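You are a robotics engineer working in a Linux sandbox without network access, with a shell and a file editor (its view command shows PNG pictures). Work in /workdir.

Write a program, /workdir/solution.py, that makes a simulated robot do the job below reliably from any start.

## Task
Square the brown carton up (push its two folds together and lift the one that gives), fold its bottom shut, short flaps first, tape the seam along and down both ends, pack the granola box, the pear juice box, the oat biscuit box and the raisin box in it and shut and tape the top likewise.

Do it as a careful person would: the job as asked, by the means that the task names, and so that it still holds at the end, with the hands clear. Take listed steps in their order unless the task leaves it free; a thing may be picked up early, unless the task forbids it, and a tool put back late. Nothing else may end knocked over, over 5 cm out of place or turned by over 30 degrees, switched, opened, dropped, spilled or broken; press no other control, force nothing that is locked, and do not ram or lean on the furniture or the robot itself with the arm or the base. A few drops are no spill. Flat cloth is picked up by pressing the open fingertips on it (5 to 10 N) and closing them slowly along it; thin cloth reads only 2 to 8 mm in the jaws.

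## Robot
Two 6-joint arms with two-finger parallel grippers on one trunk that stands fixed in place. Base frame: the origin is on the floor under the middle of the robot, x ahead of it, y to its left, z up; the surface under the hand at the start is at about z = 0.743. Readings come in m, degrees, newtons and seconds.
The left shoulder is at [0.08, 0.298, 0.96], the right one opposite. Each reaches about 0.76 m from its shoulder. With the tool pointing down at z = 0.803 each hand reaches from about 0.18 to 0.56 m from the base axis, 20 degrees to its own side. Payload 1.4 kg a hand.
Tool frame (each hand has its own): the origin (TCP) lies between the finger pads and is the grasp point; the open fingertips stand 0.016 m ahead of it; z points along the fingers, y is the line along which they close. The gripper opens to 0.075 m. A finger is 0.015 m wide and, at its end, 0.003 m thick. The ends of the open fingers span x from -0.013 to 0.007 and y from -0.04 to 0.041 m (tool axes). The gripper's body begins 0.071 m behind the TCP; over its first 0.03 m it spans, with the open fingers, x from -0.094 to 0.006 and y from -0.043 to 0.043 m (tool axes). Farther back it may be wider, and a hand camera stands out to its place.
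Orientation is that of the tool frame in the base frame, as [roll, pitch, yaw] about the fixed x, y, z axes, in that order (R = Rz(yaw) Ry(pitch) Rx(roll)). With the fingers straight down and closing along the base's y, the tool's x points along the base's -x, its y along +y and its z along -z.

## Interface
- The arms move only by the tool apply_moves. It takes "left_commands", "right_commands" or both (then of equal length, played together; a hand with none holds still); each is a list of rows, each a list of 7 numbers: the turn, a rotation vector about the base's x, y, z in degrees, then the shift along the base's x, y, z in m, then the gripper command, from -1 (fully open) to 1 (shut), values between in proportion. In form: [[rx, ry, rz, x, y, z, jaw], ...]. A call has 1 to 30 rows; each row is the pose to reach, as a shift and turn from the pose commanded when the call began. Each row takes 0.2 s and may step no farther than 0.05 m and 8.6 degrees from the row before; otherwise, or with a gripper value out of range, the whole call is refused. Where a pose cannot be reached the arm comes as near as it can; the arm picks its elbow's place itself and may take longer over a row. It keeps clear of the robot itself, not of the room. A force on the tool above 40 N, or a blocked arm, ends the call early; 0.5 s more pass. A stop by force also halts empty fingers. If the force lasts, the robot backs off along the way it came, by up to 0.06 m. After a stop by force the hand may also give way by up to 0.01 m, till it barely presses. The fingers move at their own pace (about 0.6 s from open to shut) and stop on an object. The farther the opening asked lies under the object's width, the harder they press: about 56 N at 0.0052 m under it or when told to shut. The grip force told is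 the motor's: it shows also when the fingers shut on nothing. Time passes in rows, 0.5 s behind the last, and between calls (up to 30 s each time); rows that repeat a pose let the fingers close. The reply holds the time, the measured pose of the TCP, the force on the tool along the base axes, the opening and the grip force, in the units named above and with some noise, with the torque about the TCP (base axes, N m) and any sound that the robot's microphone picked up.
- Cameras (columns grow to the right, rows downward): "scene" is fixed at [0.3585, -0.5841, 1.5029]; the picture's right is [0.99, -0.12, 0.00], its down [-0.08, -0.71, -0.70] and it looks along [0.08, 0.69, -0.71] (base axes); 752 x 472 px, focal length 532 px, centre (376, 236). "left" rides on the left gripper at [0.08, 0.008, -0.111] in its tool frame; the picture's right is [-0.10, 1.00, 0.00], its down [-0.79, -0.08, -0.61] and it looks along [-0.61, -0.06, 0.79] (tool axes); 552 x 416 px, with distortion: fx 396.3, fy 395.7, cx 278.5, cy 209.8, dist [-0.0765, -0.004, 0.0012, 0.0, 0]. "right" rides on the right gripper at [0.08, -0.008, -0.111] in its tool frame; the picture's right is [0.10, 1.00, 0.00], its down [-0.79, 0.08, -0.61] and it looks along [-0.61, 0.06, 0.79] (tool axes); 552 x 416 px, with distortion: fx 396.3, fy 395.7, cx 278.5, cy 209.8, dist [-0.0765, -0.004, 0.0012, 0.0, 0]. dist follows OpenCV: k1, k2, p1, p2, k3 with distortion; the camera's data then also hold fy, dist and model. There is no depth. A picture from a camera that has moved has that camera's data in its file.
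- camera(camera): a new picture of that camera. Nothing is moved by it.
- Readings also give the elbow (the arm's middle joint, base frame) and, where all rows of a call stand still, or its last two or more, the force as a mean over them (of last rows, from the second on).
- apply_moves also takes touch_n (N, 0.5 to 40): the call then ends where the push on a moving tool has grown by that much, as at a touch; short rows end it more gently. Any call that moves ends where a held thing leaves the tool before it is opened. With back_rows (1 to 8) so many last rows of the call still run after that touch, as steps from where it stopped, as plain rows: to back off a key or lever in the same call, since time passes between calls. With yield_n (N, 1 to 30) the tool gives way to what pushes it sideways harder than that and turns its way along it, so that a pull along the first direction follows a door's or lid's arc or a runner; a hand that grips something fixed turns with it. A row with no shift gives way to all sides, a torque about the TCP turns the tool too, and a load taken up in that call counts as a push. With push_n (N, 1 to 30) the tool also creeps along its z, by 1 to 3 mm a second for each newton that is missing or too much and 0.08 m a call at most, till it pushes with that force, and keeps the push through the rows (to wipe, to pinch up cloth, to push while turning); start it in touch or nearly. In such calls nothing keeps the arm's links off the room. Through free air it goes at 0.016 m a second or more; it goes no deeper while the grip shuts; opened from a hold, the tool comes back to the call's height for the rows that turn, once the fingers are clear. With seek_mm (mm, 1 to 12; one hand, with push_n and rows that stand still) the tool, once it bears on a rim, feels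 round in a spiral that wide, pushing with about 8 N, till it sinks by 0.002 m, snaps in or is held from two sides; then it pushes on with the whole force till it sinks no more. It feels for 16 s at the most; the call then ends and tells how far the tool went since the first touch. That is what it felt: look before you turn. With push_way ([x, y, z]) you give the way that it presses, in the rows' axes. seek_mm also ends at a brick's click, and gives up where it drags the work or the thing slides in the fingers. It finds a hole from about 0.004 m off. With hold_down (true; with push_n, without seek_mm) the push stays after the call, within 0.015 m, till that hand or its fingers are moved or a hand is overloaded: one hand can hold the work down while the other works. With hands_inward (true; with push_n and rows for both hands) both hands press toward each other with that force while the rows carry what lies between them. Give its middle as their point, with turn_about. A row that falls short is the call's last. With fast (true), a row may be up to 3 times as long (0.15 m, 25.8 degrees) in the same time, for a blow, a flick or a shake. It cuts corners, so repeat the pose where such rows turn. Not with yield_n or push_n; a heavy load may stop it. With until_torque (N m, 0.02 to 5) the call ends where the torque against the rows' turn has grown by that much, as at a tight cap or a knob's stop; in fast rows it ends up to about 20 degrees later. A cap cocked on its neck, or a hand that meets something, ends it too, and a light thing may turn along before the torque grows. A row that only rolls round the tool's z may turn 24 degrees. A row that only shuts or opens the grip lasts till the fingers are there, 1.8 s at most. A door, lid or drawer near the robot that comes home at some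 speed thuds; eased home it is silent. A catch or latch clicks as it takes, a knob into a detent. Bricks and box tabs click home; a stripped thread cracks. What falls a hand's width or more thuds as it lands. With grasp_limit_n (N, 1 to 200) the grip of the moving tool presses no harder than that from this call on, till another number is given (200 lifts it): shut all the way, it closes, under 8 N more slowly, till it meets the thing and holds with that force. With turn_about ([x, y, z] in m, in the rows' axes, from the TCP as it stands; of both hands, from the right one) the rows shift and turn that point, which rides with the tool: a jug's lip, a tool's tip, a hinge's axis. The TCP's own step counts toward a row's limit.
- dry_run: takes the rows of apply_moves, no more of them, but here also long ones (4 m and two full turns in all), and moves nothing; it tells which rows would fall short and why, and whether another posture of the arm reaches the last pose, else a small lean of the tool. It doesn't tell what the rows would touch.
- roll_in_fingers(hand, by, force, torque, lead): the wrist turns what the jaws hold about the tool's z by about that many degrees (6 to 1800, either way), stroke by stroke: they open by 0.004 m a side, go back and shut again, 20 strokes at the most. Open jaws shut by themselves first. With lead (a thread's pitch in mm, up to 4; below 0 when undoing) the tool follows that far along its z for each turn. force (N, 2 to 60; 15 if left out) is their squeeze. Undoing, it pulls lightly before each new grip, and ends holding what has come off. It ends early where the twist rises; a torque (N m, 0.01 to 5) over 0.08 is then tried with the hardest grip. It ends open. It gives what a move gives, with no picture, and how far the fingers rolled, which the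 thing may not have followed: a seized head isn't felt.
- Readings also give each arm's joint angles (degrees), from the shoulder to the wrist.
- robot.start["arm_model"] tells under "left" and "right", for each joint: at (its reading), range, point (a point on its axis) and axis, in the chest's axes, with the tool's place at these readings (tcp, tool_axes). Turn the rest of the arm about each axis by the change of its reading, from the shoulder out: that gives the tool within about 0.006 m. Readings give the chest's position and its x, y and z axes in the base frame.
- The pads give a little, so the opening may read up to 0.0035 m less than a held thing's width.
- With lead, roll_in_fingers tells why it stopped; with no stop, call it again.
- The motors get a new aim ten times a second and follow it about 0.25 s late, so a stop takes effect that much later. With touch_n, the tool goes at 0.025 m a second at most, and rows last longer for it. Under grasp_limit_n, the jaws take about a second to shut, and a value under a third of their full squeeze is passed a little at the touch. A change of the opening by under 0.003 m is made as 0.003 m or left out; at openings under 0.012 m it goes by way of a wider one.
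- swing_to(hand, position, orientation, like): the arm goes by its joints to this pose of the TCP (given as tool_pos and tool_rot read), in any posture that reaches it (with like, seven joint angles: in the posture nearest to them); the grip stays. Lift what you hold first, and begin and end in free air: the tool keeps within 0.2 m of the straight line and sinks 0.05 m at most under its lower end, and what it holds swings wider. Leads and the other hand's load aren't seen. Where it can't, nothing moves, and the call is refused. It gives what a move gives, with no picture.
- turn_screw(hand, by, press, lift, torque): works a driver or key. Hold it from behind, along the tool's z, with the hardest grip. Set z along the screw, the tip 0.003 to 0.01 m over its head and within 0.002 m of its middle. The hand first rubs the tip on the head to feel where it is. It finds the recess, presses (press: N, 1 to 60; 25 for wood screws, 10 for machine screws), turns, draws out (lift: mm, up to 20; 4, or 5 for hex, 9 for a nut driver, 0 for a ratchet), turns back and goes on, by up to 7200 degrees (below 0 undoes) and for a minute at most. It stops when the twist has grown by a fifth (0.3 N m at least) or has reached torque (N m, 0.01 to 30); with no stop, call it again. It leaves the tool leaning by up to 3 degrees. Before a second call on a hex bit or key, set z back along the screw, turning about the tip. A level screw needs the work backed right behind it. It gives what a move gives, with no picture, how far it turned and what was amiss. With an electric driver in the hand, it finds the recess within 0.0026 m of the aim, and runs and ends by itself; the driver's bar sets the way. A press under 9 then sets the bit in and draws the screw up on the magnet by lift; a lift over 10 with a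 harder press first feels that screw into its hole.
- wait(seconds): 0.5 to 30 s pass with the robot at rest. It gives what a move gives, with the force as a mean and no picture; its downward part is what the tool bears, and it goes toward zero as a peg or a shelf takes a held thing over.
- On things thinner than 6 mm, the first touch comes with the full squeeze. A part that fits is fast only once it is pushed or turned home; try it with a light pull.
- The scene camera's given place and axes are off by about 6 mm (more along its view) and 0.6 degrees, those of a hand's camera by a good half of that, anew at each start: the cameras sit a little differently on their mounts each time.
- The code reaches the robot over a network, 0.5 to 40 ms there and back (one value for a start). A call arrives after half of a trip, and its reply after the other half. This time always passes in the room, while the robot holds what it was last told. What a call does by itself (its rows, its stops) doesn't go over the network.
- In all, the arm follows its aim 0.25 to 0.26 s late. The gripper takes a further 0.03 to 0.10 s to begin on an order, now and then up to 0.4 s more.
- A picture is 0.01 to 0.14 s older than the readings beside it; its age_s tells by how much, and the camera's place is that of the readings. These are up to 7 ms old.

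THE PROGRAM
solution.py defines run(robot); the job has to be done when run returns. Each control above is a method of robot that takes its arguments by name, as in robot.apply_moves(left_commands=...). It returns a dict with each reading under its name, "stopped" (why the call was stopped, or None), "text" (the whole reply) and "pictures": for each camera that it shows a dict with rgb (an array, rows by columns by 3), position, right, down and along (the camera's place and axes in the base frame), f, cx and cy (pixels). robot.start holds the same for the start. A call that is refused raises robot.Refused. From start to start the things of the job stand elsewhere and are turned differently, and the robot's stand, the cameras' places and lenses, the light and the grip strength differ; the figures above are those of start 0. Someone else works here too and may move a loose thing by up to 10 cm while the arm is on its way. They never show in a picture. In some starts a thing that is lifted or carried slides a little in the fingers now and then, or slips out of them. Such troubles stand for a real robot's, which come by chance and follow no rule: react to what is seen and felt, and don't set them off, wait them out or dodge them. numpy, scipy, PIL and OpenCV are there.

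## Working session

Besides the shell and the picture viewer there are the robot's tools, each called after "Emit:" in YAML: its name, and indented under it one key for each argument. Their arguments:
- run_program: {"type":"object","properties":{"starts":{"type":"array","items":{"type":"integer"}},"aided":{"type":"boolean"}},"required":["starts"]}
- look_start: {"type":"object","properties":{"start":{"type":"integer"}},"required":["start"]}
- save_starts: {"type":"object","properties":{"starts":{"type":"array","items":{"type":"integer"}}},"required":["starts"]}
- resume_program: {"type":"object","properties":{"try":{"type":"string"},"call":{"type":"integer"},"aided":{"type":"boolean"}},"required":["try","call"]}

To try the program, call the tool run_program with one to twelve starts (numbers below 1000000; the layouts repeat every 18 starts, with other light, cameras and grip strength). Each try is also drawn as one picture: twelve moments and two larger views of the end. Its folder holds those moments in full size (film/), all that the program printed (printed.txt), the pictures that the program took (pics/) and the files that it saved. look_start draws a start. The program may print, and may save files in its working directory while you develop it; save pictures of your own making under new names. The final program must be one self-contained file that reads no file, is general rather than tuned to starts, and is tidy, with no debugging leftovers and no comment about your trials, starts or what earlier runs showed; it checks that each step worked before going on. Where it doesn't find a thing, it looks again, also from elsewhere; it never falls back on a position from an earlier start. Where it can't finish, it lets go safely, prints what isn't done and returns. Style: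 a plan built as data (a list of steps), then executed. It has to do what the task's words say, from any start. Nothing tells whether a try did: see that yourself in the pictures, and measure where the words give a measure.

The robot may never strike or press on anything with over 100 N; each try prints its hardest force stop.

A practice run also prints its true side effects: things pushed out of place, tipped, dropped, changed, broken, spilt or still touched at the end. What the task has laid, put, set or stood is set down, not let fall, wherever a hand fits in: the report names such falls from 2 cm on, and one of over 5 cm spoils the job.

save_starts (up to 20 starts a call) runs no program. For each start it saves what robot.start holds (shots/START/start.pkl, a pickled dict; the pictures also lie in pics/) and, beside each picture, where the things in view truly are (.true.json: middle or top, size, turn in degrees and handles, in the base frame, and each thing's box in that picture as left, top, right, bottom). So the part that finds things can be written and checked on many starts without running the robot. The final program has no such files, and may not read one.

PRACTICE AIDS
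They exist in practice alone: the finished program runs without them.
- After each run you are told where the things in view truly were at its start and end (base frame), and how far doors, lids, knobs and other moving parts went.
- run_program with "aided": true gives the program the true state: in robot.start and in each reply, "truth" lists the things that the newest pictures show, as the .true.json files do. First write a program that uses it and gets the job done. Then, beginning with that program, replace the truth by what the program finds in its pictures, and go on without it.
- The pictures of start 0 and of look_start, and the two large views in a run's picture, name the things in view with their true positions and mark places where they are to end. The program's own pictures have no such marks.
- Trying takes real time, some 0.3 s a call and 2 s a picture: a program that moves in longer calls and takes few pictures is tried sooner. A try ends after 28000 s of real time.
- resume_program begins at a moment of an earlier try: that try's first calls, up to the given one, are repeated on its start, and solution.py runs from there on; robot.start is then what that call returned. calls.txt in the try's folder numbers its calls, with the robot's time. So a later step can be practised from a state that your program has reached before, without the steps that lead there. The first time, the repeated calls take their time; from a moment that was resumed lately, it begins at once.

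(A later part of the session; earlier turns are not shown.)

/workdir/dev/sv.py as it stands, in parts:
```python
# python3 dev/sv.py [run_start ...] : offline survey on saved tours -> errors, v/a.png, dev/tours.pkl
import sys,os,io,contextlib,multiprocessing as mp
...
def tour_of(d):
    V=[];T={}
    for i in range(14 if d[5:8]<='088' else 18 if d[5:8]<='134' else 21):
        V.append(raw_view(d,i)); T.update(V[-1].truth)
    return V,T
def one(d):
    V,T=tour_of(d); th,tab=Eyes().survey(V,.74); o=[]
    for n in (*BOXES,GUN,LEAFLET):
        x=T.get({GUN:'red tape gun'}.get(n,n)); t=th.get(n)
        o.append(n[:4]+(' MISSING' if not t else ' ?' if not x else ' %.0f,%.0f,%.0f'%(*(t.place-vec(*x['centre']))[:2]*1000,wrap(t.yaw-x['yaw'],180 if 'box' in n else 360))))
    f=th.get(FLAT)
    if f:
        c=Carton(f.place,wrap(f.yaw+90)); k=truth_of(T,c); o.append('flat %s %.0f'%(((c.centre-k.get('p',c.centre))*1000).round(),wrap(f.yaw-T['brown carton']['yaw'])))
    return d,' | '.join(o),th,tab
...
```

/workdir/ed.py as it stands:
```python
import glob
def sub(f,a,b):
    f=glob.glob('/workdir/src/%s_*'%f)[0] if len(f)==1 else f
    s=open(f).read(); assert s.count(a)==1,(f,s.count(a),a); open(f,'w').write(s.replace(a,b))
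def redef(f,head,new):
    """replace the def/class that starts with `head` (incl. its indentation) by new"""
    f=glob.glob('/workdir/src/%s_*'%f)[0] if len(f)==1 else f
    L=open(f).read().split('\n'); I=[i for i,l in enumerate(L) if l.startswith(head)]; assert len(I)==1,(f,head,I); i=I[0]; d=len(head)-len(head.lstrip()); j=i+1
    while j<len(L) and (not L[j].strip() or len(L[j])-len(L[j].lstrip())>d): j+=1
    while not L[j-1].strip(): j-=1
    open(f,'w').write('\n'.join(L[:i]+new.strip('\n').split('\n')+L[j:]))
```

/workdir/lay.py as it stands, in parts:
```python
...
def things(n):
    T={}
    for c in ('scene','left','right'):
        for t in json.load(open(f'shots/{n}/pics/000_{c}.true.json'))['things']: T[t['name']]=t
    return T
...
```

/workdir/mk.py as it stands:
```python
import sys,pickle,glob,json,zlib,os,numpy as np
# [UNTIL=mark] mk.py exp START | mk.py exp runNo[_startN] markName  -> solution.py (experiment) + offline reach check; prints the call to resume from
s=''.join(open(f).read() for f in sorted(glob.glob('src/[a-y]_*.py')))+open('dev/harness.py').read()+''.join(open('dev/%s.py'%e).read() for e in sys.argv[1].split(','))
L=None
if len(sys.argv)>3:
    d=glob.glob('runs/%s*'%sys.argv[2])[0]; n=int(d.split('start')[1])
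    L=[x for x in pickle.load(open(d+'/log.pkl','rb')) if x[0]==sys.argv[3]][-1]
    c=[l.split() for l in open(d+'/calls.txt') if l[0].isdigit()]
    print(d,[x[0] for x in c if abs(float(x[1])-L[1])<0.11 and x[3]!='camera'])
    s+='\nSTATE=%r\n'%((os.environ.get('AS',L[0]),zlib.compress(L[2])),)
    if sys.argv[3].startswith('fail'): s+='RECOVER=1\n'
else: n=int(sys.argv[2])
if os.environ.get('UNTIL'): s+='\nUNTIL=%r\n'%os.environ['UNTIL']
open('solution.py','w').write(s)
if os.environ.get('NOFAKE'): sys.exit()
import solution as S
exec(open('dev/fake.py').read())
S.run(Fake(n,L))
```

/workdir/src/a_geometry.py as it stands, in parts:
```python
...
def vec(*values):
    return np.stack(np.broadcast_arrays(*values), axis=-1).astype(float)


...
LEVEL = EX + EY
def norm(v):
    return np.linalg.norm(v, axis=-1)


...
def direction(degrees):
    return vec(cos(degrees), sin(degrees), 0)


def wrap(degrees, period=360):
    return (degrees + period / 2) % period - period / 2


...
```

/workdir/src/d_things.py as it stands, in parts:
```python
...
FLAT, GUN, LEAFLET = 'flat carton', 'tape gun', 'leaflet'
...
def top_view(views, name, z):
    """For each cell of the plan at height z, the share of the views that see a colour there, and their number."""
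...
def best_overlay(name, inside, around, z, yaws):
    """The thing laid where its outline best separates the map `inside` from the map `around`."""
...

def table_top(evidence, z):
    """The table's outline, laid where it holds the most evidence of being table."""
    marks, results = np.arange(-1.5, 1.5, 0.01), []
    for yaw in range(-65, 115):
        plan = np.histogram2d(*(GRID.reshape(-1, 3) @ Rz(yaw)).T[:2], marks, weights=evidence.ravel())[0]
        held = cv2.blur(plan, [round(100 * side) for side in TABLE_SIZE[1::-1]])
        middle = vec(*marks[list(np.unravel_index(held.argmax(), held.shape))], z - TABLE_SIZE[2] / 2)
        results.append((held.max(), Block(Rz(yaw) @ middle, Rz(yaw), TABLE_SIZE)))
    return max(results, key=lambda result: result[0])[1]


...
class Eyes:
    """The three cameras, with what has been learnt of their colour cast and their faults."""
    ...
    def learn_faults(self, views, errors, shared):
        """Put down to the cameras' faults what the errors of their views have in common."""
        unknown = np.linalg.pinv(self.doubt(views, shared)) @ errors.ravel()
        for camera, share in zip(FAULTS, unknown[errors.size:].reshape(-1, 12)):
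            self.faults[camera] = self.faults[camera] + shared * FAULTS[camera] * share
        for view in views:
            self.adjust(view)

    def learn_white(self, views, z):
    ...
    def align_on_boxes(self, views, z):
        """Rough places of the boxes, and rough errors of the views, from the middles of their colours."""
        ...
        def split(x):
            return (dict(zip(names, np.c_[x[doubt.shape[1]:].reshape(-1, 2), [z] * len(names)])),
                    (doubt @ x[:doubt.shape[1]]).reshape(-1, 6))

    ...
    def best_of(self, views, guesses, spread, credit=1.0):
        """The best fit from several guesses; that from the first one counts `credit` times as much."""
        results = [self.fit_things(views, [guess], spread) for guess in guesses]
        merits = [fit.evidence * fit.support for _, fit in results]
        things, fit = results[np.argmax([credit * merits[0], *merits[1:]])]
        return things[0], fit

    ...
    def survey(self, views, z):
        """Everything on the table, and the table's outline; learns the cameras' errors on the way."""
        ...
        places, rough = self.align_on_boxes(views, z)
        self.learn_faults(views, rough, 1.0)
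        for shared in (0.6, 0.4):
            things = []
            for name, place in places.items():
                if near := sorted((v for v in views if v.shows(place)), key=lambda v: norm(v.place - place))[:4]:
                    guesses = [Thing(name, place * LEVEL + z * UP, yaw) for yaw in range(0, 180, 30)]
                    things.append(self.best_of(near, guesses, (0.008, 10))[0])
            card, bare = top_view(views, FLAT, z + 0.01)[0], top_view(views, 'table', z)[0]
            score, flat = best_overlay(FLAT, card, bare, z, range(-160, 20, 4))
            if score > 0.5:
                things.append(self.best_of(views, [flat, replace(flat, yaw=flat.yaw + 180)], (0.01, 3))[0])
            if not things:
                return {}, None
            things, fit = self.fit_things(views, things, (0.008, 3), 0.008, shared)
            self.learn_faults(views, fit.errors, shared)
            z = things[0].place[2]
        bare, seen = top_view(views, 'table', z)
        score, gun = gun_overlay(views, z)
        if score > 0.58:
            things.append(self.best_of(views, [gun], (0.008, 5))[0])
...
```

View /workdir/v/a.png

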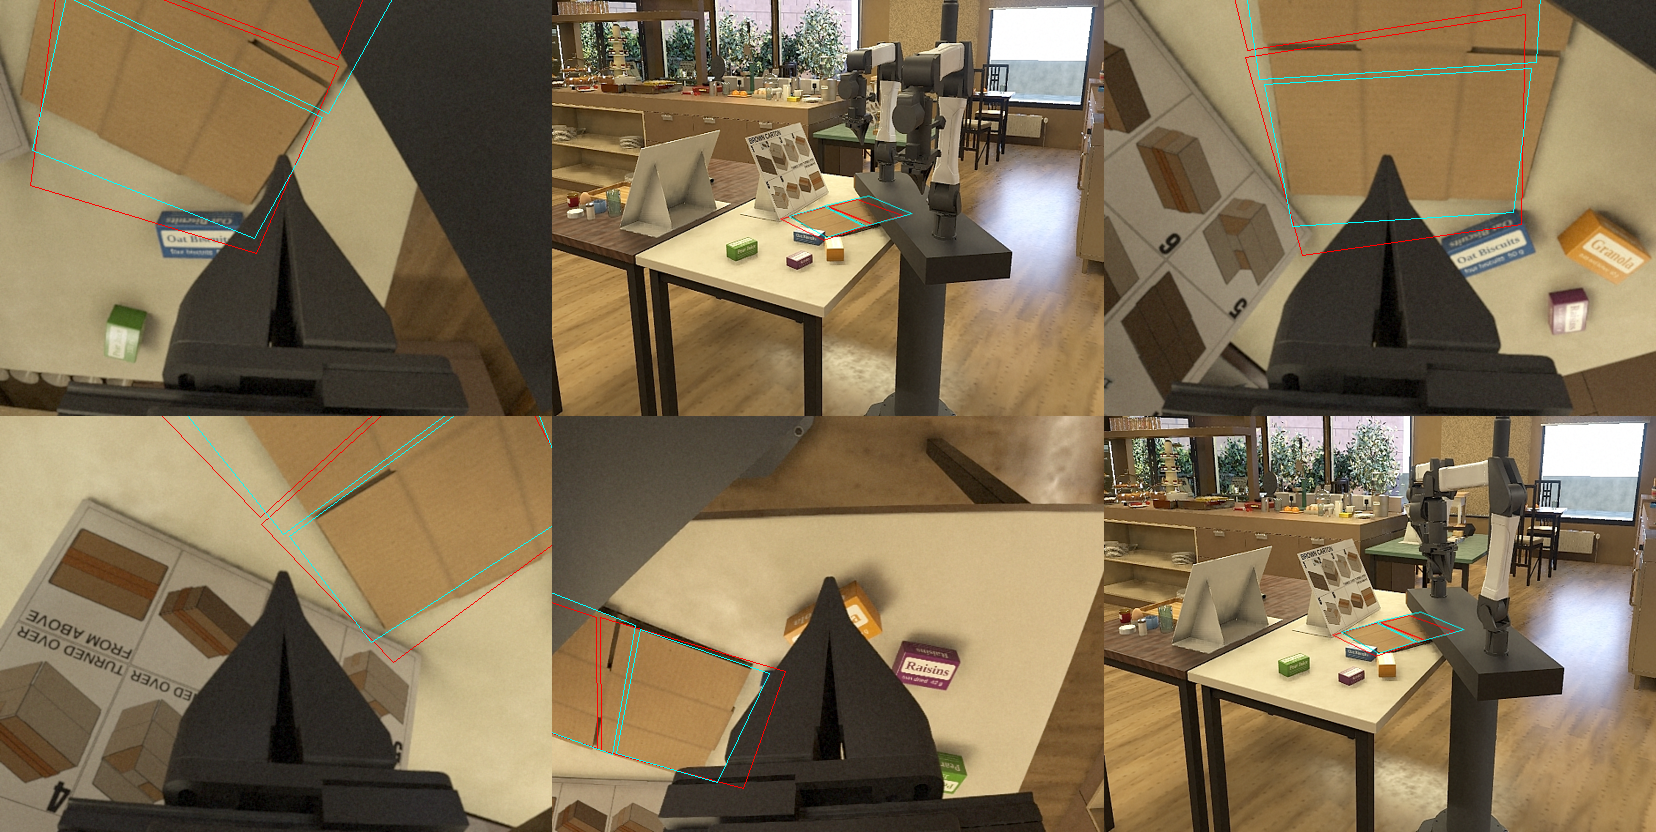

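```bash
cd /workdir && cat > dev/t.py <<'E'
LIB=1
exec(open('dev/sv.py').read())
def job(d):
    V,T=tour_of(d); E=Eyes(); z=.74
    E.learn_white(V,z); pl,rough=E.align_on_boxes(V,z); E.learn_faults(V,rough,1.0)
    card,seen=top_view(V,FLAT,z+.01); bare=top_view(V,'table',z)[0]; o=[]
    x=T['brown carton']; tp=vec(*x['centre'])+0.085*direction(x['yaw'])
    for ins,ar in ((card,bare),(card,np.float32((1-card)*(seen>0))),(card,2*bare),(np.float32(card+.5*(seen==0)),bare)):
        s,f=best_overlay(FLAT,ins,ar,z,range(-160,20,4)); o.append('%.2f %3.0f %3.0f'%(s,1000*norm((f.place-tp)*LEVEL),wrap(f.yaw-x['yaw'],180)))
    return d[5:]+' '+' | '.join(o)
D=['runs/'+a.replace('_','_start') for a in '134_3073 122_226 134_2011 134_209 134_2050 134_24 122_212 122_218 122_219 122_220 122_221 122_222 122_223 122_224 122_225 119_7 119_11 119_89'.split()]
import __main__; __main__.job=job
with mp.Pool(2) as p:
    for s in p.imap(job,D): print(s,flush=True)
E
python3 -c "exec(open('dev/t.py').read())"
```

```text
134_start3073 0.68  48  43 | 0.81  45  55 | 0.82  27  23 | 0.68  49  51
122_start226 0.91  13   3 | 0.93  13   3 | 1.15  13   3 | 0.93   7   3
134_start2011 0.95  19   7 | 1.06  25   3 | 1.14  19   7 | 0.93  19   7
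134_start209 0.97  15   5 | 1.02  16   5 | 1.20  15   5 | 0.95  15   5
134_start2050 0.99  11   2 | 1.00  11   2 | 1.22  15   2 | 0.96  11   2
134_start24 1.29  10   1 | 1.34  10   1 | 1.66  10   1 | 1.29  10   1
122_start212 1.07   6   4 | 1.18  14   0 | 1.32  11   4 | 1.07   6   4
122_start218 1.24   5   0 | 1.34   5   0 | 1.58   5   0 | 1.24   5   0
122_start219 1.20  11   0 | 1.26  11   0 | 1.54  11   0 | 1.20  11   0
122_start220 1.19  15   0 | 1.21  17   0 | 1.56  15   0 | 1.19  15   0
122_start221 1.18  14   1 | 1.28  14   1 | 1.47  14   1 | 1.18  14   1
122_start222 1.28  13   3 | 1.33  13   3 | 1.66  13   3 | 1.28  13   3
122_start223 1.05  10   0 | 1.13   7   0 | 1.32  10   0 | 1.05  10   0
122_start224 1.27  11  -1 | 1.32  11  -1 | 1.65  15  -1 | 1.27  11  -1
122_start225 1.17  12  -1 | 1.29  12  -1 | 1.46  15  -1 | 1.17  12  -1
119_start7 0.99  18  -1 | 1.06  18  -1 | 1.25  18  -1 | 0.99  18  -1
119_start11 1.01  10   5 | 1.08  10   5 | 1.24  10   5 | 0.99  10   5
119_start89 1.16   4   2 | 1.26   2   2 | 1.44   4   2 | 1.16   4   2
```

```bash
cd /workdir && cat > dev/t.py <<'E'
exec(open('ed.py').read())
sub('d',"""            card, bare = top_view(views, FLAT, z + 0.01)[0], top_view(views, 'table', z)[0]
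            score, flat = best_overlay(FLAT, card, bare, z, range(-160, 20, 4))
            if score > 0.5:
                things.append(self.best_of(views, [flat, replace(flat, yaw=flat.yaw + 180)], (0.01, 3))[0])
""","""            if guesses := flat_overlays(views, z):
                things.append(self.best_of(views, guesses, (0.015, 4))[0])
""")
sub('d',"""def table_top(evidence, z):""",'''def flat_overlays(views, z):
    """The ways in which the flat carton may lie; there are many where the robot hides a part of it."""
    card, bare = top_view(views, FLAT, z + 0.01)[0], top_view(views, 'table', z)[0]
    overlays = [best_overlay(FLAT, card, 2 * bare, z, range(yaw, yaw + 20, 4)) for yaw in range(-160, 20, 20)]
    least = max(0.5, *(0.88 * score for score, _ in overlays))
    return [replace(flat, yaw=flat.yaw + turn) for score, flat in overlays if score > least for turn in (0, 180)]


def table_top(evidence, z):''')
E
python3 -c "exec(open('dev/t.py').read())" && NOFAKE=1 python3 mk.py p 14 && timeout 570 python3 dev/sv.py 122_226 134_2011 134_3073 134_24 134_209 134_1144 134_2050
```

```text
122_start226 gran -1,0,-0 | pear -1,1,1 | oat  -1,2,1 | rais -1,2,0 | tape 2,-1,-0 | leaf -0,1,1 | flat [-2.  0.  3.] 1 table [0.7 1.2] -48
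134_start2011 gran 0,0,-0 | pear 3,1,-1 | oat  0,-2,-1 | rais 2,1,0 | tape -1,4,0 | leaf -2,0,-1 | flat [-3. -0. -1.] -0 table [0.7 1.2] -37
134_start3073 gran -3,-10,-2 | pear -1,-18,0 | oat  -5,-15,-2 | rais -1,-12,-1 | tape 24,39,-1 | leaf -5,-15,2 | flat [-14. -10. -11.] -2 table [0.7 1.2] -40
134_start24 gran -1,2,-1 | pear -2,1,-0 | oat  -3,2,-0 | rais -2,0,1 | tape ? | leaf 275,-230,-180 | flat [0. 0. 0.] 0 table [0.7 1.2] 97
134_start209 gran 1,-0,-1 | pear 1,-2,1 | oat  -1,-1,-0 | rais 3,-1,-1 | tape 4,-0,-0 | leaf 1,-1,-0 | flat [-1. -2.  0.] 0 table [0.7 1.2] -36
134_start1144 gran 6,-1,-1 | pear 6,2,0 | oat  7,2,0 | rais 8,2,1 | tape 9,1,2 | leaf ? | flat [ 3. -2. -7.] 0 table [0.7 1.2] -4
134_start2050 gran 1,-1,1 | pear 2,1,-1 | oat  4,-0,0 | rais 3,-4,0 | tape 2,-3,2 | leaf 56,-88,-0 | flat [ 1. -3. -3.] 0 table [0.7 1.2] -9
```

View /workdir/v/a.png

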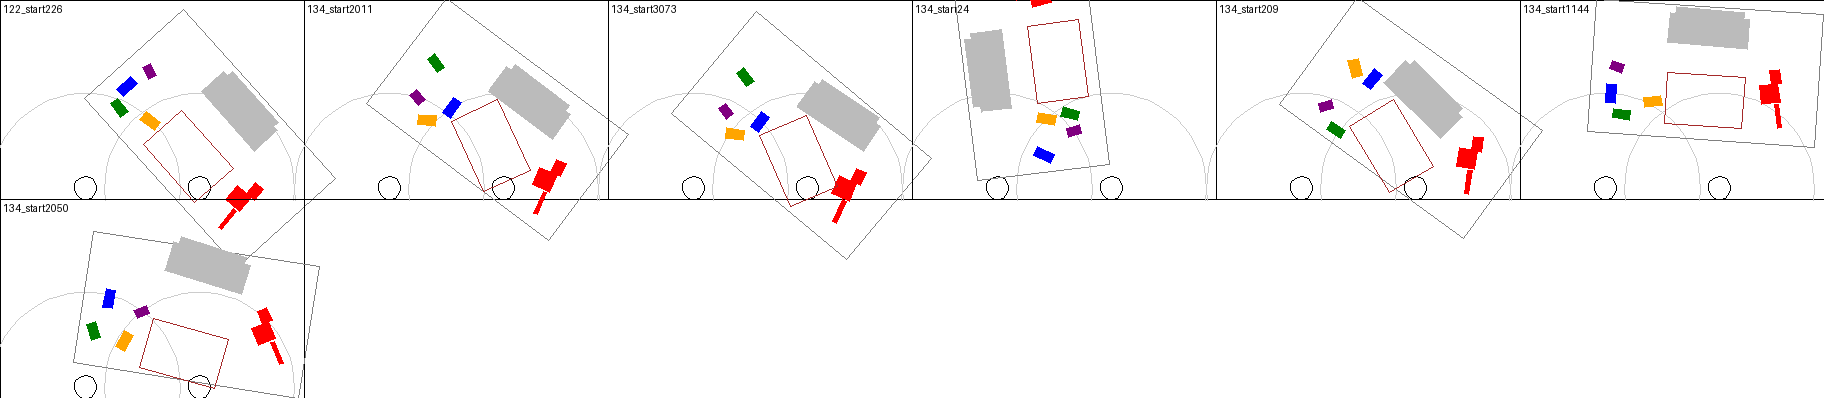

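```bash
cd /workdir && sed -n 2p runs/134_start2050/out.txt; for f in runs/122*/out.txt runs/119*/out.txt; do sed -n 2p $f | grep -o "leaf [^|]*"; done | tr '\n' ' '; sed -n 82,202p src/c_view.py | grep -n "def fit_model" -A48; cat > dev/t.py <<'E'
LIB=1
exec(open('dev/sv.py').read())
_ft=Eyes.fit_things
def ft(s,v,th,*a):
    r=_ft(s,v,th,*a)
    if th[-1].name in WHAT: print('  fit',len(th),th[-1].place,'%.0f'%th[-1].yaw,'->',r[0][-1].place,'%.0f %.2f %.0f'%(r[0][-1].yaw,r[1].support,r[1].evidence),s.faults['right'][6:].round(1))
    return r
Eyes.fit_things=ft
for d,WHAT in (('runs/134_start3073',[FLAT]),('runs/134_start2011',[FLAT]),('runs/134_start2050',[LEAFLET])):
    V,T=tour_of(d); E=Eyes(); th,tab=E.survey(V,.74); print(E.faults['right'][6:].round(1))
E
python3 -c "exec(open('dev/t.py').read())"
```

```text
gran 1,-1,1 | pear 2,1,-1 | oat  4,-1,0 | rais 3,-4,0 | tape 2,-3,2 | leaf 57,-89,-0 | z -1 [-0.4  0.5  0.  -1.2 -1.4  2.4] [0.6 0.9 0.6 3.7 0.8 6.4]
leaf -1,2,-0  leaf 1,-0,0  leaf -0,1,1  leaf -0,1,-0  leaf 1,-1,0  leaf 39,-39,-4  leaf 2,-1,1  90:def fit_model(views, model, start, doubt, view_doubt, likeness):
91-    """Fit model(values) -> panels to the edges in views, along with the views' own pose errors.
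92-
93-    doubt is the standard deviation of each value; view_doubt maps unit unknowns to the views' errors.
94-    """
95-    count = len(start)
96-    scale = linalg.block_diag(np.diag(doubt), view_doubt)
97-    origin = np.r_[start, np.zeros(6 * len(views))]
98-    nudges = np.r_[np.asarray(doubt) * 0.01 + 1e-9, np.tile(np.repeat([0.01, 1e-4], 3), len(views))]
99-    unknown, match = np.zeros(scale.shape[1]), np.zeros(1)
100-    for reach, tries, blurs in ((36, 500, (9, 8, 7, 6, 5, 4, 3, 2.5, 2, 2)), (14, 60, (5, 4, 3, 2, 1.5, 1.5)),
101-                                (5, 0, (2, 1.5, 1.5))):
102-        x = origin + scale @ unknown
103-        panels, errors = model(x[:count]), x[count:].reshape(-1, 6)
104-        edges = [Edges(view, panels, error, likeness, reach) for view, error in zip(views, errors)]
105-        now = [e.expected(panels, error) for e, error in zip(edges, errors)]
106-        if sum(map(len, now)) < 4:
107-            return Fit(x[:count], errors, 0.0, 0.0)
108-        nudged = [model(x[:count] + nudge) for nudge in np.diag(nudges[:count])]
109-        by_value = np.vstack([np.array([e.expected(p, error) - n for p in nudged]).T
110-                              for e, error, n in zip(edges, errors, now)])
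111-        by_error = linalg.block_diag(*[np.array([e.expected(panels, error + d) - n for d in np.diag(nudges[-6:])]).T
112-                                       for e, error, n in zip(edges, errors, now)])
113-        slopes = np.hstack([by_value, by_error]) / nudges @ scale
114-        found = np.vstack([e.found for e in edges]) + (slopes @ unknown - np.concatenate(now))[:, None]
115-        scatter = np.random.default_rng(0).normal(0, reach / 36, (tries, len(unknown)))
116-        unknown, match = agree(slopes, found, np.vstack([e.weight for e in edges]),
117-                               np.vstack([unknown, unknown + scatter]), blurs)
118-    x = origin + scale @ unknown
119-    return Fit(x[:count], x[count:].reshape(-1, 6), float(match.mean()), float(match.sum()))
  fit 1 [ 0.235 -0.255  0.74 ] -144 -> [ 0.22  -0.265  0.741] -147 0.15 42 [-0.4  2.   0.7  8.1 -2.1  1.5]
  fit 1 [ 0.235 -0.255  0.74 ] 36 -> [ 0.242 -0.241  0.741] 23 0.25 67 [-0.4  2.   0.7  8.1 -2.1  1.5]
  fit 1 [ 0.24  -0.255  0.74 ] -132 -> [ 0.266 -0.264  0.74 ] -131 0.12 37 [-0.4  2.   0.7  8.1 -2.1  1.5]
  fit 1 [ 0.24  -0.255  0.74 ] 48 -> [ 0.265 -0.268  0.74 ] 48 0.14 42 [-0.4  2.   0.7  8.1 -2.1  1.5]
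  fit 1 [ 0.26  -0.265  0.74 ] -112 -> [ 0.269 -0.278  0.739] -103 0.12 37 [-0.4  2.   0.7  8.1 -2.1  1.5]
  fit 1 [ 0.26  -0.265  0.74 ] 68 -> [ 0.266 -0.256  0.74 ] 75 0.11 32 [-0.4  2.   0.7  8.1 -2.1  1.5]
  fit 1 [ 0.265 -0.255  0.74 ] -100 -> [ 0.283 -0.264  0.74 ] -99 0.13 45 [-0.4  2.   0.7  8.1 -2.1  1.5]
  fit 1 [ 0.265 -0.255  0.74 ] 80 -> [ 0.282 -0.279  0.74 ] 83 0.12 36 [-0.4  2.   0.7  8.1 -2.1  1.5]
  fit 5 [ 0.242 -0.241  0.741] 23 -> [ 0.252 -0.225  0.741] 21 0.56 368 [-0.4  2.   0.7  8.1 -2.1  1.5]
  fit 1 [ 0.22  -0.265  0.741] -144 -> [ 0.194 -0.256  0.74 ] -157 0.39 102 [-0.5  2.5  0.9  7.1 -1.3 -0.1]
  fit 1 [ 0.22  -0.265  0.741] 36 -> [ 0.205 -0.256  0.741] 26 0.29 56 [-0.5  2.5  0.9  7.1 -1.3 -0.1]
  fit 1 [ 0.235 -0.265  0.741] -132 -> [ 0.209 -0.261  0.741] -148 0.22 61 [-0.5  2.5  0.9  7.1 -1.3 -0.1]
  fit 1 [ 0.235 -0.265  0.741] 48 -> [ 0.23  -0.263  0.741] 37 0.18 45 [-0.5  2.5  0.9  7.1 -1.3 -0.1]
  fit 1 [ 0.245 -0.26   0.741] -120 -> [ 0.255 -0.26   0.741] -115 0.11 32 [-0.5  2.5  0.9  7.1 -1.3 -0.1]
  fit 1 [ 0.245 -0.26   0.741] 60 -> [ 0.259 -0.269  0.741] 65 0.10 26 [-0.5  2.5  0.9  7.1 -1.3 -0.1]
  fit 1 [ 0.28  -0.205  0.741] -100 -> [ 0.294 -0.192  0.74 ] -104 0.10 33 [-0.5  2.5  0.9  7.1 -1.3 -0.1]
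  fit 1 [ 0.28  -0.205  0.741] 80 -> [ 0.277 -0.197  0.741] 72 0.10 31 [-0.5  2.5  0.9  7.1 -1.3 -0.1]
  fit 5 [ 0.194 -0.256  0.74 ] -157 -> [ 0.203 -0.253  0.739] -157 0.61 414 [-0.5  2.5  0.9  7.1 -1.3 -0.1]
[-0.5  2.7  0.9  4.8  0.1 -2.2]
  fit 1 [ 0.3   -0.245  0.74 ] -148 -> [ 0.286 -0.229  0.744] -156 0.69 220 [ 0.   0.6  0.4  0.1 -0.1 -1.3]
  fit 1 [ 0.3   -0.245  0.74 ] 32 -> [ 0.289 -0.232  0.741] 25 0.41 128 [ 0.   0.6  0.4  0.1 -0.1 -1.3]
  fit 1 [ 0.31 -0.24  0.74] -140 -> [ 0.288 -0.232  0.742] -156 0.64 199 [ 0.   0.6  0.4  0.1 -0.1 -1.3]
  fit 1 [ 0.31 -0.24  0.74] 40 -> [ 0.289 -0.232  0.741] 25 0.40 124 [ 0.   0.6  0.4  0.1 -0.1 -1.3]
  fit 5 [ 0.286 -0.229  0.744] -156 -> [ 0.283 -0.233  0.748] -155 0.76 577 [ 0.   0.6  0.4  0.1 -0.1 -1.3]
  fit 1 [ 0.29  -0.235  0.744] -152 -> [ 0.284 -0.231  0.745] -155 0.72 231 [ 0.3  0.   0.5  0.9  1.8 -2.7]
  fit 1 [ 0.29  -0.235  0.744] 28 -> [ 0.288 -0.233  0.743] 25 0.45 138 [ 0.3  0.   0.5  0.9  1.8 -2.7]
  fit 1 [ 0.31  -0.24   0.744] -140 -> [ 0.285 -0.231  0.745] -155 0.72 229 [ 0.3  0.   0.5  0.9  1.8 -2.7]
  fit 1 [ 0.31  -0.24   0.744] 40 -> [ 0.288 -0.232  0.743] 26 0.45 139 [ 0.3  0.   0.5  0.9  1.8 -2.7]
  fit 5 [ 0.284 -0.231  0.745] -155 -> [ 0.283 -0.233  0.747] -155 0.76 579 [ 0.3  0.   0.5  0.9  1.8 -2.7]
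[ 0.4 -0.3  0.5  0.8  1.7 -2.7]
  fit 1 [ 0.664 -0.241  0.742] -107 -> [ 0.655 -0.251  0.742] -105 0.18 23 [0.5 0.9 0.6 3.7 0.9 6.4]
  fit 1 [ 0.703 -0.253  0.742] -107 -> [ 0.704 -0.272  0.742] -109 0.20 25 [0.5 0.9 0.6 3.7 0.9 6.4]
  fit 1 [ 0.647 -0.298  0.742] -107 -> [ 0.685 -0.321  0.742] -106 0.22 28 [0.5 0.9 0.6 3.7 0.9 6.4]
  fit 1 [ 0.685 -0.31   0.742] -107 -> [ 0.706 -0.347  0.741] -107 0.31 36 [0.5 0.9 0.6 3.7 0.9 6.4]
  fit 1 [ 0.629 -0.356  0.742] -107 -> [ 0.686 -0.344  0.742] -112 0.24 30 [0.5 0.9 0.6 3.7 0.9 6.4]
  fit 1 [ 0.667 -0.367  0.742] -107 -> [ 0.721 -0.371  0.742] -109 0.27 31 [0.5 0.9 0.6 3.7 0.9 6.4]
[0.5 0.9 0.6 3.7 0.9 6.4]
```

```bash
cd /workdir && ls && wc -l src/*.py
```

```text
crop.py
dev
ed.py
ends.py
ends2.py
lay.py
lg.sh
mk.py
mont.py
old
out.sh
pics
pv.py
runs
sc.py
shots
show.sh
solution.py
src
src_dbg
src_pre_cal
start0
sum.py
v
   122 src/a_geometry.py
   402 src/b_arm.py
   200 src/c_view.py
   292 src/d_things.py
   114 src/e_carton.py
   147 src/f_bench.py
   107 src/g_shift.py
   171 src/h_square.py
   198 src/i_fold.py
   130 src/j_handle.py
   240 src/k_tape.py
   123 src/l_boxes.py
    73 src/m_station.py
   162 src/n_pack.py
   107 src/y_plan.py
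  2588 total
```

```bash
cd /workdir && cat src/g_shift.py src/m_station.py src/y_plan.py
```

```text
# ---------------------------------------------------------------- moving the carton between two fingertips

ENOUGH = 0.02       # room to spare beyond which one posture is as good as another
HOLDABLE = 0.005    # the least room with which the fingertips hold the carton well


def slips(aims):
    """Which fingertips would meet the card with their narrow side, which does not grip."""
    return np.abs(aims.R[..., 0] @ unit(aims.force)) > 0.2


def side_of(carton, bearing, aside):
    """Where a fingertip meets the side of the carton that faces a bearing, and which way it pushes."""
    height = 0.0 if carton.flat else carton.centre[2] - carton.place[2] + 0.02 * abs(cos(carton.tip))
    spot = Rz(bearing) @ vec(1, aside, 0) * (carton if carton.flat else replace(carton, skew=0.0)).half_extent()
    return carton.place + Rz(carton.yaw) @ spot + height * UP, -direction(carton.yaw + bearing)


def two_tip_hold(bench, path, bearing, aside=0.0):
    """The best way for both hands to hold the carton along a path, the left one on the side facing a bearing."""
    robot, stages, least = bench.robot, [{} for _ in path], 1.0
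    swivel, dip, roll, share = combinations(range(-90, 91, 15), (25, 40, 55, 70, 85), (0, 180), (0, 0.5, 1))
    for hand, facing in (('left', bearing), ('right', bearing + 180)):
        tests = []
        for carton, stage in zip(path, stages):
            spot, inward = side_of(carton, facing, aside * SIDE[hand])
            R = slant(path[0].yaw + facing + 180 + swivel + share * (carton.yaw - path[0].yaw), dip)
            other = robot.arms['left'].joints(stage['left'])[0] if stage else None
            tests.append((Aim(spot, R @ Rz(heading(inward @ R) + 90 + roll), inward), bench.surroundings() + carton.blocks(), other))
        ends = [(aims.shifted(-0.03 * aims.force), *rest) for aims, *rest in (tests[0], tests[-1])]
        spare = robot.comfort(hand, tests + ends, 0.0)
        # A tip that leans into its push rises as the wrist gives, and would slip over a flat carton.
        awkward = np.abs(cos(swivel) * sin(2 * dip)) / 100 if path[0].flat else np.abs(dip - 45) / 30000
        best = np.argmax(np.minimum(spare, ENOUGH) - awkward - np.abs(swivel) / 30000)
        least = min(least, spare[best], bench.from_edge(ends[0][0].p) if path[0].flat else 1.0)
        for stage, (aims, *_) in zip(stages, tests):
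            stage[hand] = aims[best]
    return least, stages


def miss_between(carton, goal):
    return norm((carton.place - goal.place) * LEVEL) + 0.003 * abs(carton.yaw - goal.yaw)


def plan_shift(bench, goal):
    """The path that brings the carton nearest to the goal in one hold, and the hands' aims along it."""
    start, things = bench.carton, bench.surroundings()[1:]
    spots = [replace(goal, place=goal.place + vec(x, y, 0)) for x, y in ((0, 0), (-0.06, 0), (-0.1, 0.06))]
    paths = [[start.toward(spot, shift * min(1, k * haste), turn * k ** haste) for k in np.linspace(0, 1, 5)]
             for spot in spots for shift, turn, haste in zip(*combinations((1, 0.5), (1, 0.65, 0.35, 0), (1, 2)))]
    options, asides = [], (0, 0.65, -0.65) if start.flat else (0,)
    bearings = (90, 0, 180) if start.flat or start.tip != -90 else (90,)
    for path in sorted(paths, key=lambda path: miss_between(path[-1], goal)):
        gaps = [distance_to(things, carton.outline() + 0.01 * UP).min() for carton in path]
        if (min(gaps) < min(0.008, gaps[0] - 0.003) or bench.from_edge(path[-1].place) < 0.06
                or miss_between(path[-1], goal) > 0.9 * miss_between(start, goal)):
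            continue
        for aside, bearing in itertools.product(asides, bearings):
            options.append((*two_tip_hold(bench, path, bearing, aside), path))
            if options[-1][0] > (3 if start.flat else 1) * HOLDABLE:
                return options[-1][1:]
    if not options or max(option[0] for option in options) < 0:
        raise Cramped('there is no way to slide the carton')
    return max(options, key=lambda option: option[0])[1:]


def each(stage, change):
    return {hand: change(aim) for hand, aim in stage.items()}


def land_on_table(bench, stage):
    """Bring shut fingertips down on the table; gives how far above their aims they come to rest."""
    robot = bench.robot
    robot.travel(bench.obstacles(), 0.0, **each(stage, lambda aim: aim.shifted(0.07 * UP)))
    robot.move(step=0.012, rest=0, **each(stage, lambda aim: aim.shifted(0.035 * UP)))
    robot.move(step=0.004, rest=2, **each(stage, lambda aim: aim.shifted(-0.008 * UP)))
    return {hand: (robot.place(hand) - aim.p) * UP for hand, aim in stage.items()}


def shift_carton(bench, goal):
    """Slide and turn the carton on the table, as far toward the goal as one hold allows."""
    robot, carton = bench.robot, bench.carton
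    stages, path = plan_shift(bench, replace(carton, place=goal.place, yaw=goal.yaw))
    beside = each(stages[0], lambda aim: aim.shifted(-0.028 * aim.force))
    if carton.flat:
        rise = land_on_table(bench, beside)
        stages = [{hand: aim.shifted(rise[hand], aim.force) for hand, aim in stage.items()} for stage in stages]
    else:
        robot.travel(bench.obstacles(), 0.0, **beside)
    squeeze, press = (7, 3 * UP) if carton.flat else (3.5 + 2.5 * carton.based + len(bench.packed), ZERO)
    held = [each(stage, lambda aim: replace(aim, force=squeeze * aim.force - press)) for stage in stages]
    robot.follow([each(held[0], lambda aim: replace(aim, force=share * aim.force)) for share in np.linspace(0, 1, 8)], step=0.005)
    off, inward = {hand: robot.place(hand) - held[0][hand].p for hand in SIDE}, stages[0]['left'].force
    shoved = sum(off.values()) / 2 @ inward * inward
    ends = {hand: held[-1][hand].p + Rz(path[-1].yaw - carton.yaw) @ (off[hand] - shoved) for hand in SIDE}
    bench.carton = path[-1]
    robot.follow(held[1:], step=0.014)
    for _ in range(3):
        lag = {hand: (ends[hand] - robot.place(hand)) * LEVEL for hand in SIDE}
        if not 0.004 < max(map(norm, lag.values())) < 0.07:
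            break
        robot.move(step=0.008, **{hand: robot.aim(hand).shifted(lag[hand], robot.aim(hand).force) for hand in SIDE})
    robot.move(step=0.012, **each(stages[-1], lambda aim: aim.shifted(-0.03 * aim.force)))
    robot.move(rest=0, **each(stages[-1], lambda aim: aim.shifted(0.03 * (UP - aim.force))))
    bench.look()


# ---------------------------------------------------------------- making room for a piece of work

SEARCHED = (-5, 4.1), (-5, 6.1), (-3, 3.1)         # how many steps in x, y and yaw a station may lie from the usual one


def choose_station(bench, usual, room_for, stuck, step=1.0):
    """Where a piece of work is best done, and a test for whether a box hinders it there.

    usual is the (x, y, yaw) that suits the arms; room_for(bench, carton) gives the room that the work has to spare;
    stuck names the boxes for which there is no other place.
    """
    carton, bare = bench.carton, bench.imagined(*(bench.things[name] for name in stuck))

    def hinders(station, spare, box, *others):
        gaps = [distance_to(box.blocks(), carton.toward(station, k, k).outline() + 0.02 * UP).min() for k in np.linspace(0, 1, 5)]
        return (min(gaps) < min(0.02, gaps[0] - 0.002)
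                or room_for(bench.imagined(box, *others), station) < min(0.8 * spare, 0.012))

    options = [(0.08 + math.hypot(x, y) + (abs(turn) + turn ** 2 / 10) / 400,
                replace(carton, place=vec(usual[0] + x, usual[1] + y, bench.z), yaw=usual[2] + turn))
               for x, y, turn in vec(*combinations(*(np.arange(*span, step) for span in SEARCHED))) * (0.03, 0.04, 10)]
    least, best = math.inf, None
    for cost, station in [(0.0, carton)] + sorted(options, key=lambda option: option[0]):
        if cost > least or (free := bare.free_round(station) + 0.01 * (station is carton)) < 0.012:
            continue
        spare = room_for(bare, station)
        cost += 2500 * max(0.0, 0.018 - spare) ** 2 + 10 * max(0.0, 0.02 - free)
        if spare > 0 and cost < least:
            test = functools.partial(hinders, station, spare)
            cost += 100 * max(0.0, HOLDABLE - two_tip_hold(bare, [station], 90)[0]) * (station is not carton)
            cost += sum(0.4 if box.name in stuck else 0.07 for box in filter(test, bench.loose_boxes()))
            if cost < least:
                least, best = cost, (station, test)
    if least > 0.7 and step == 1:
        return choose_station(bench, usual, room_for, stuck, 0.5)
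    if best is None:
        raise Cramped('there is no place on the table for this work')
    return best


def clear_station(bench, usual, room_for, stuck=()):
    """Choose where to do a piece of work, and clear away the boxes that hinder it there.

    Boxes on the right go at once, while the carton is flat: later it would shut them off from the left hand.
    """
    def harmless(box):
        return box.name in stuck or not hinders(box, *staying)

    def also_on_the_left(box):
        return box.place[1] > 0.07 and not hinders(box, *staying)

    (station, hinders), staying = choose_station(bench, usual, room_for, stuck), []
    for name in [box.name for box in sorted(bench.loose_boxes(), key=hinders)]:
        wishes = [also_on_the_left] * bench.carton.flat + [harmless]
        if not any(suits(bench.things[name]) or move_box(bench, name, suits) for suits in wishes):
            return clear_station(bench, usual, room_for, (*stuck, name))
        staying.append(bench.things[name])
    return station


def bring_carton(bench, usual, room_for):
    """Bring the carton to where a piece of work can be done."""
    station = clear_station(bench, usual, room_for)
    wanted = min(0.005, room_for(bench, station) / 2)
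    for shifts in itertools.count():
        near = miss_between(bench.carton, station) < 0.03
        if room_for(bench, bench.carton) > (0.0 if shifts > 3 else wanted if near else 0.012) and (near or shifts):
            return
        if shifts > 4:
            raise Cramped('the carton does not get to where there is room')
        (carry_by_flap if bench.carton.shears else shift_carton)(bench, station)


# ---------------------------------------------------------------- the plan

ATTEMPTS = 10
MOST_DARING = 0.012       # about as much as the balls that cover an arm stand off it


def back_off(bench, hand):
    """Draw a hand out of whatever it is at, always toward more room."""
    robot = bench.robot
    obstacles = bench.surroundings(*bench.held) + (bench.carton.blocks(solid=False) if bench.carton else [])
    aims = [robot.aim(hand).shifted(ZERO)]
    ways = unit(vec(*combinations((-1, 0, 1), (-1, 0, 1), (0.1, 1))))
    for _ in range(8):
        options = aims[-1].shifted(0.025 * ways)
        spare = robot.comfort(hand, [(options, obstacles, robot.arms[OTHER[hand]].q)])
        best = np.argmax(spare + 0.01 * ways @ (UP - options.R[:, 2]) - (robot.arms[hand].joints(options)[1] < 0))
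        if robot.arms[hand].joints(options[best])[1] < 0:
            break
        aims.append(options[best])
        if spare[best] > 0.055:
            break
    robot.relax(hand)
    robot.move(step=0.012, **{hand: aims})


def recover(bench):
    """After a mishap: draw back, put down what is still held, and find what has moved."""
    robot, carton = bench.robot, bench.carton
    packing = carton and carton.based and not carton.tip
    inside = packing and norm(robot.place('left') - carton.centre) < 0.14 and carton.footprint().distance(robot.place('left')) < 0
    for hand, arm in robot.arms.items():
        if not arm.weight and 0.001 < robot.opening(hand) < 0.045:
            robot.grip(**{hand: robot.opening(hand) + 0.03})
        back_off(bench, hand)
    for name, (hand, grasp) in list(bench.held.items()):
        if robot.opening(hand) > 0.015:
            put_down(bench, hand, grasp, bench.things[name])
        else:
            let_go(bench, name)
            if name in BOXES and packing:
                account_for(bench, name, inside)
            else:
                bench.search(name)
    if carton:
        unsure = [name for name, angle in carton.flaps.items() if angle < 75 and not carton.tip]
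        bench.look(guesses=[carton, carton.sprung()], flaps=unsure)


def look_round(bench):
    bench.survey()


def clear_hands(bench):
    robot = bench.robot
    for name, (hand, _) in list(bench.held.items()):
        lower(robot, hand, robot.aim(hand).shifted((bench.z + 0.02 - robot.aim(hand).tcp[2]) * UP))
        let_go(bench, name)
        back_off(bench, hand)
    robot.travel(bench.obstacles(), FULL_OPENING, **{hand: bench.resting(hand) for hand in SIDE})


PLAN = [('look the table over', look_round),
        ('square the carton up', square_up),
        ('draw the tape gun within reach', draw_gun_near),
        ('stand the carton up, bottom uppermost', stand_up),
        ('fold the short bottom flaps', fold_short_flaps),
        ('fold the long bottom flaps', fold_long_flaps),
        ('tape the bottom', tape_seam),
        ('turn the carton over', turn_over),
        *(('pack a box', pack_a_box) for _ in BOXES),
        ('fold the short top flaps', fold_short_flaps),
        ('fold the long top flaps', fold_long_flaps),
        ('tape the top', tape_seam),
        ('put the tape gun back', put_gun_back),
        ('draw the hands clear', clear_hands)]


def works(bench, what, action):
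    try:
        action(bench)
    except (Failed, ValueError, bench.robot.api.Refused) as mishap:
        print(f'{what}: {mishap}')
        if isinstance(mishap, Cramped):
            bench.robot.daring = min(bench.robot.daring + 0.003, MOST_DARING)
        return False
    return True


def carry_out(bench, what, action):
    bench.robot.daring = bench.robot.berth = 0.0
    for _ in range(ATTEMPTS):
        if works(bench, what, action):
            return True
        if not any(works(bench, 'recover', recover) for _ in range(3)):
            break
    return False


def run(robot):
    bench = Bench(robot)
    for i, step in enumerate(PLAN):
        if not carry_out(bench, *step):
            works(bench, *PLAN[-1])
            print('Not done:', '; '.join(what for what, _ in PLAN[i:-1]))
            return
```

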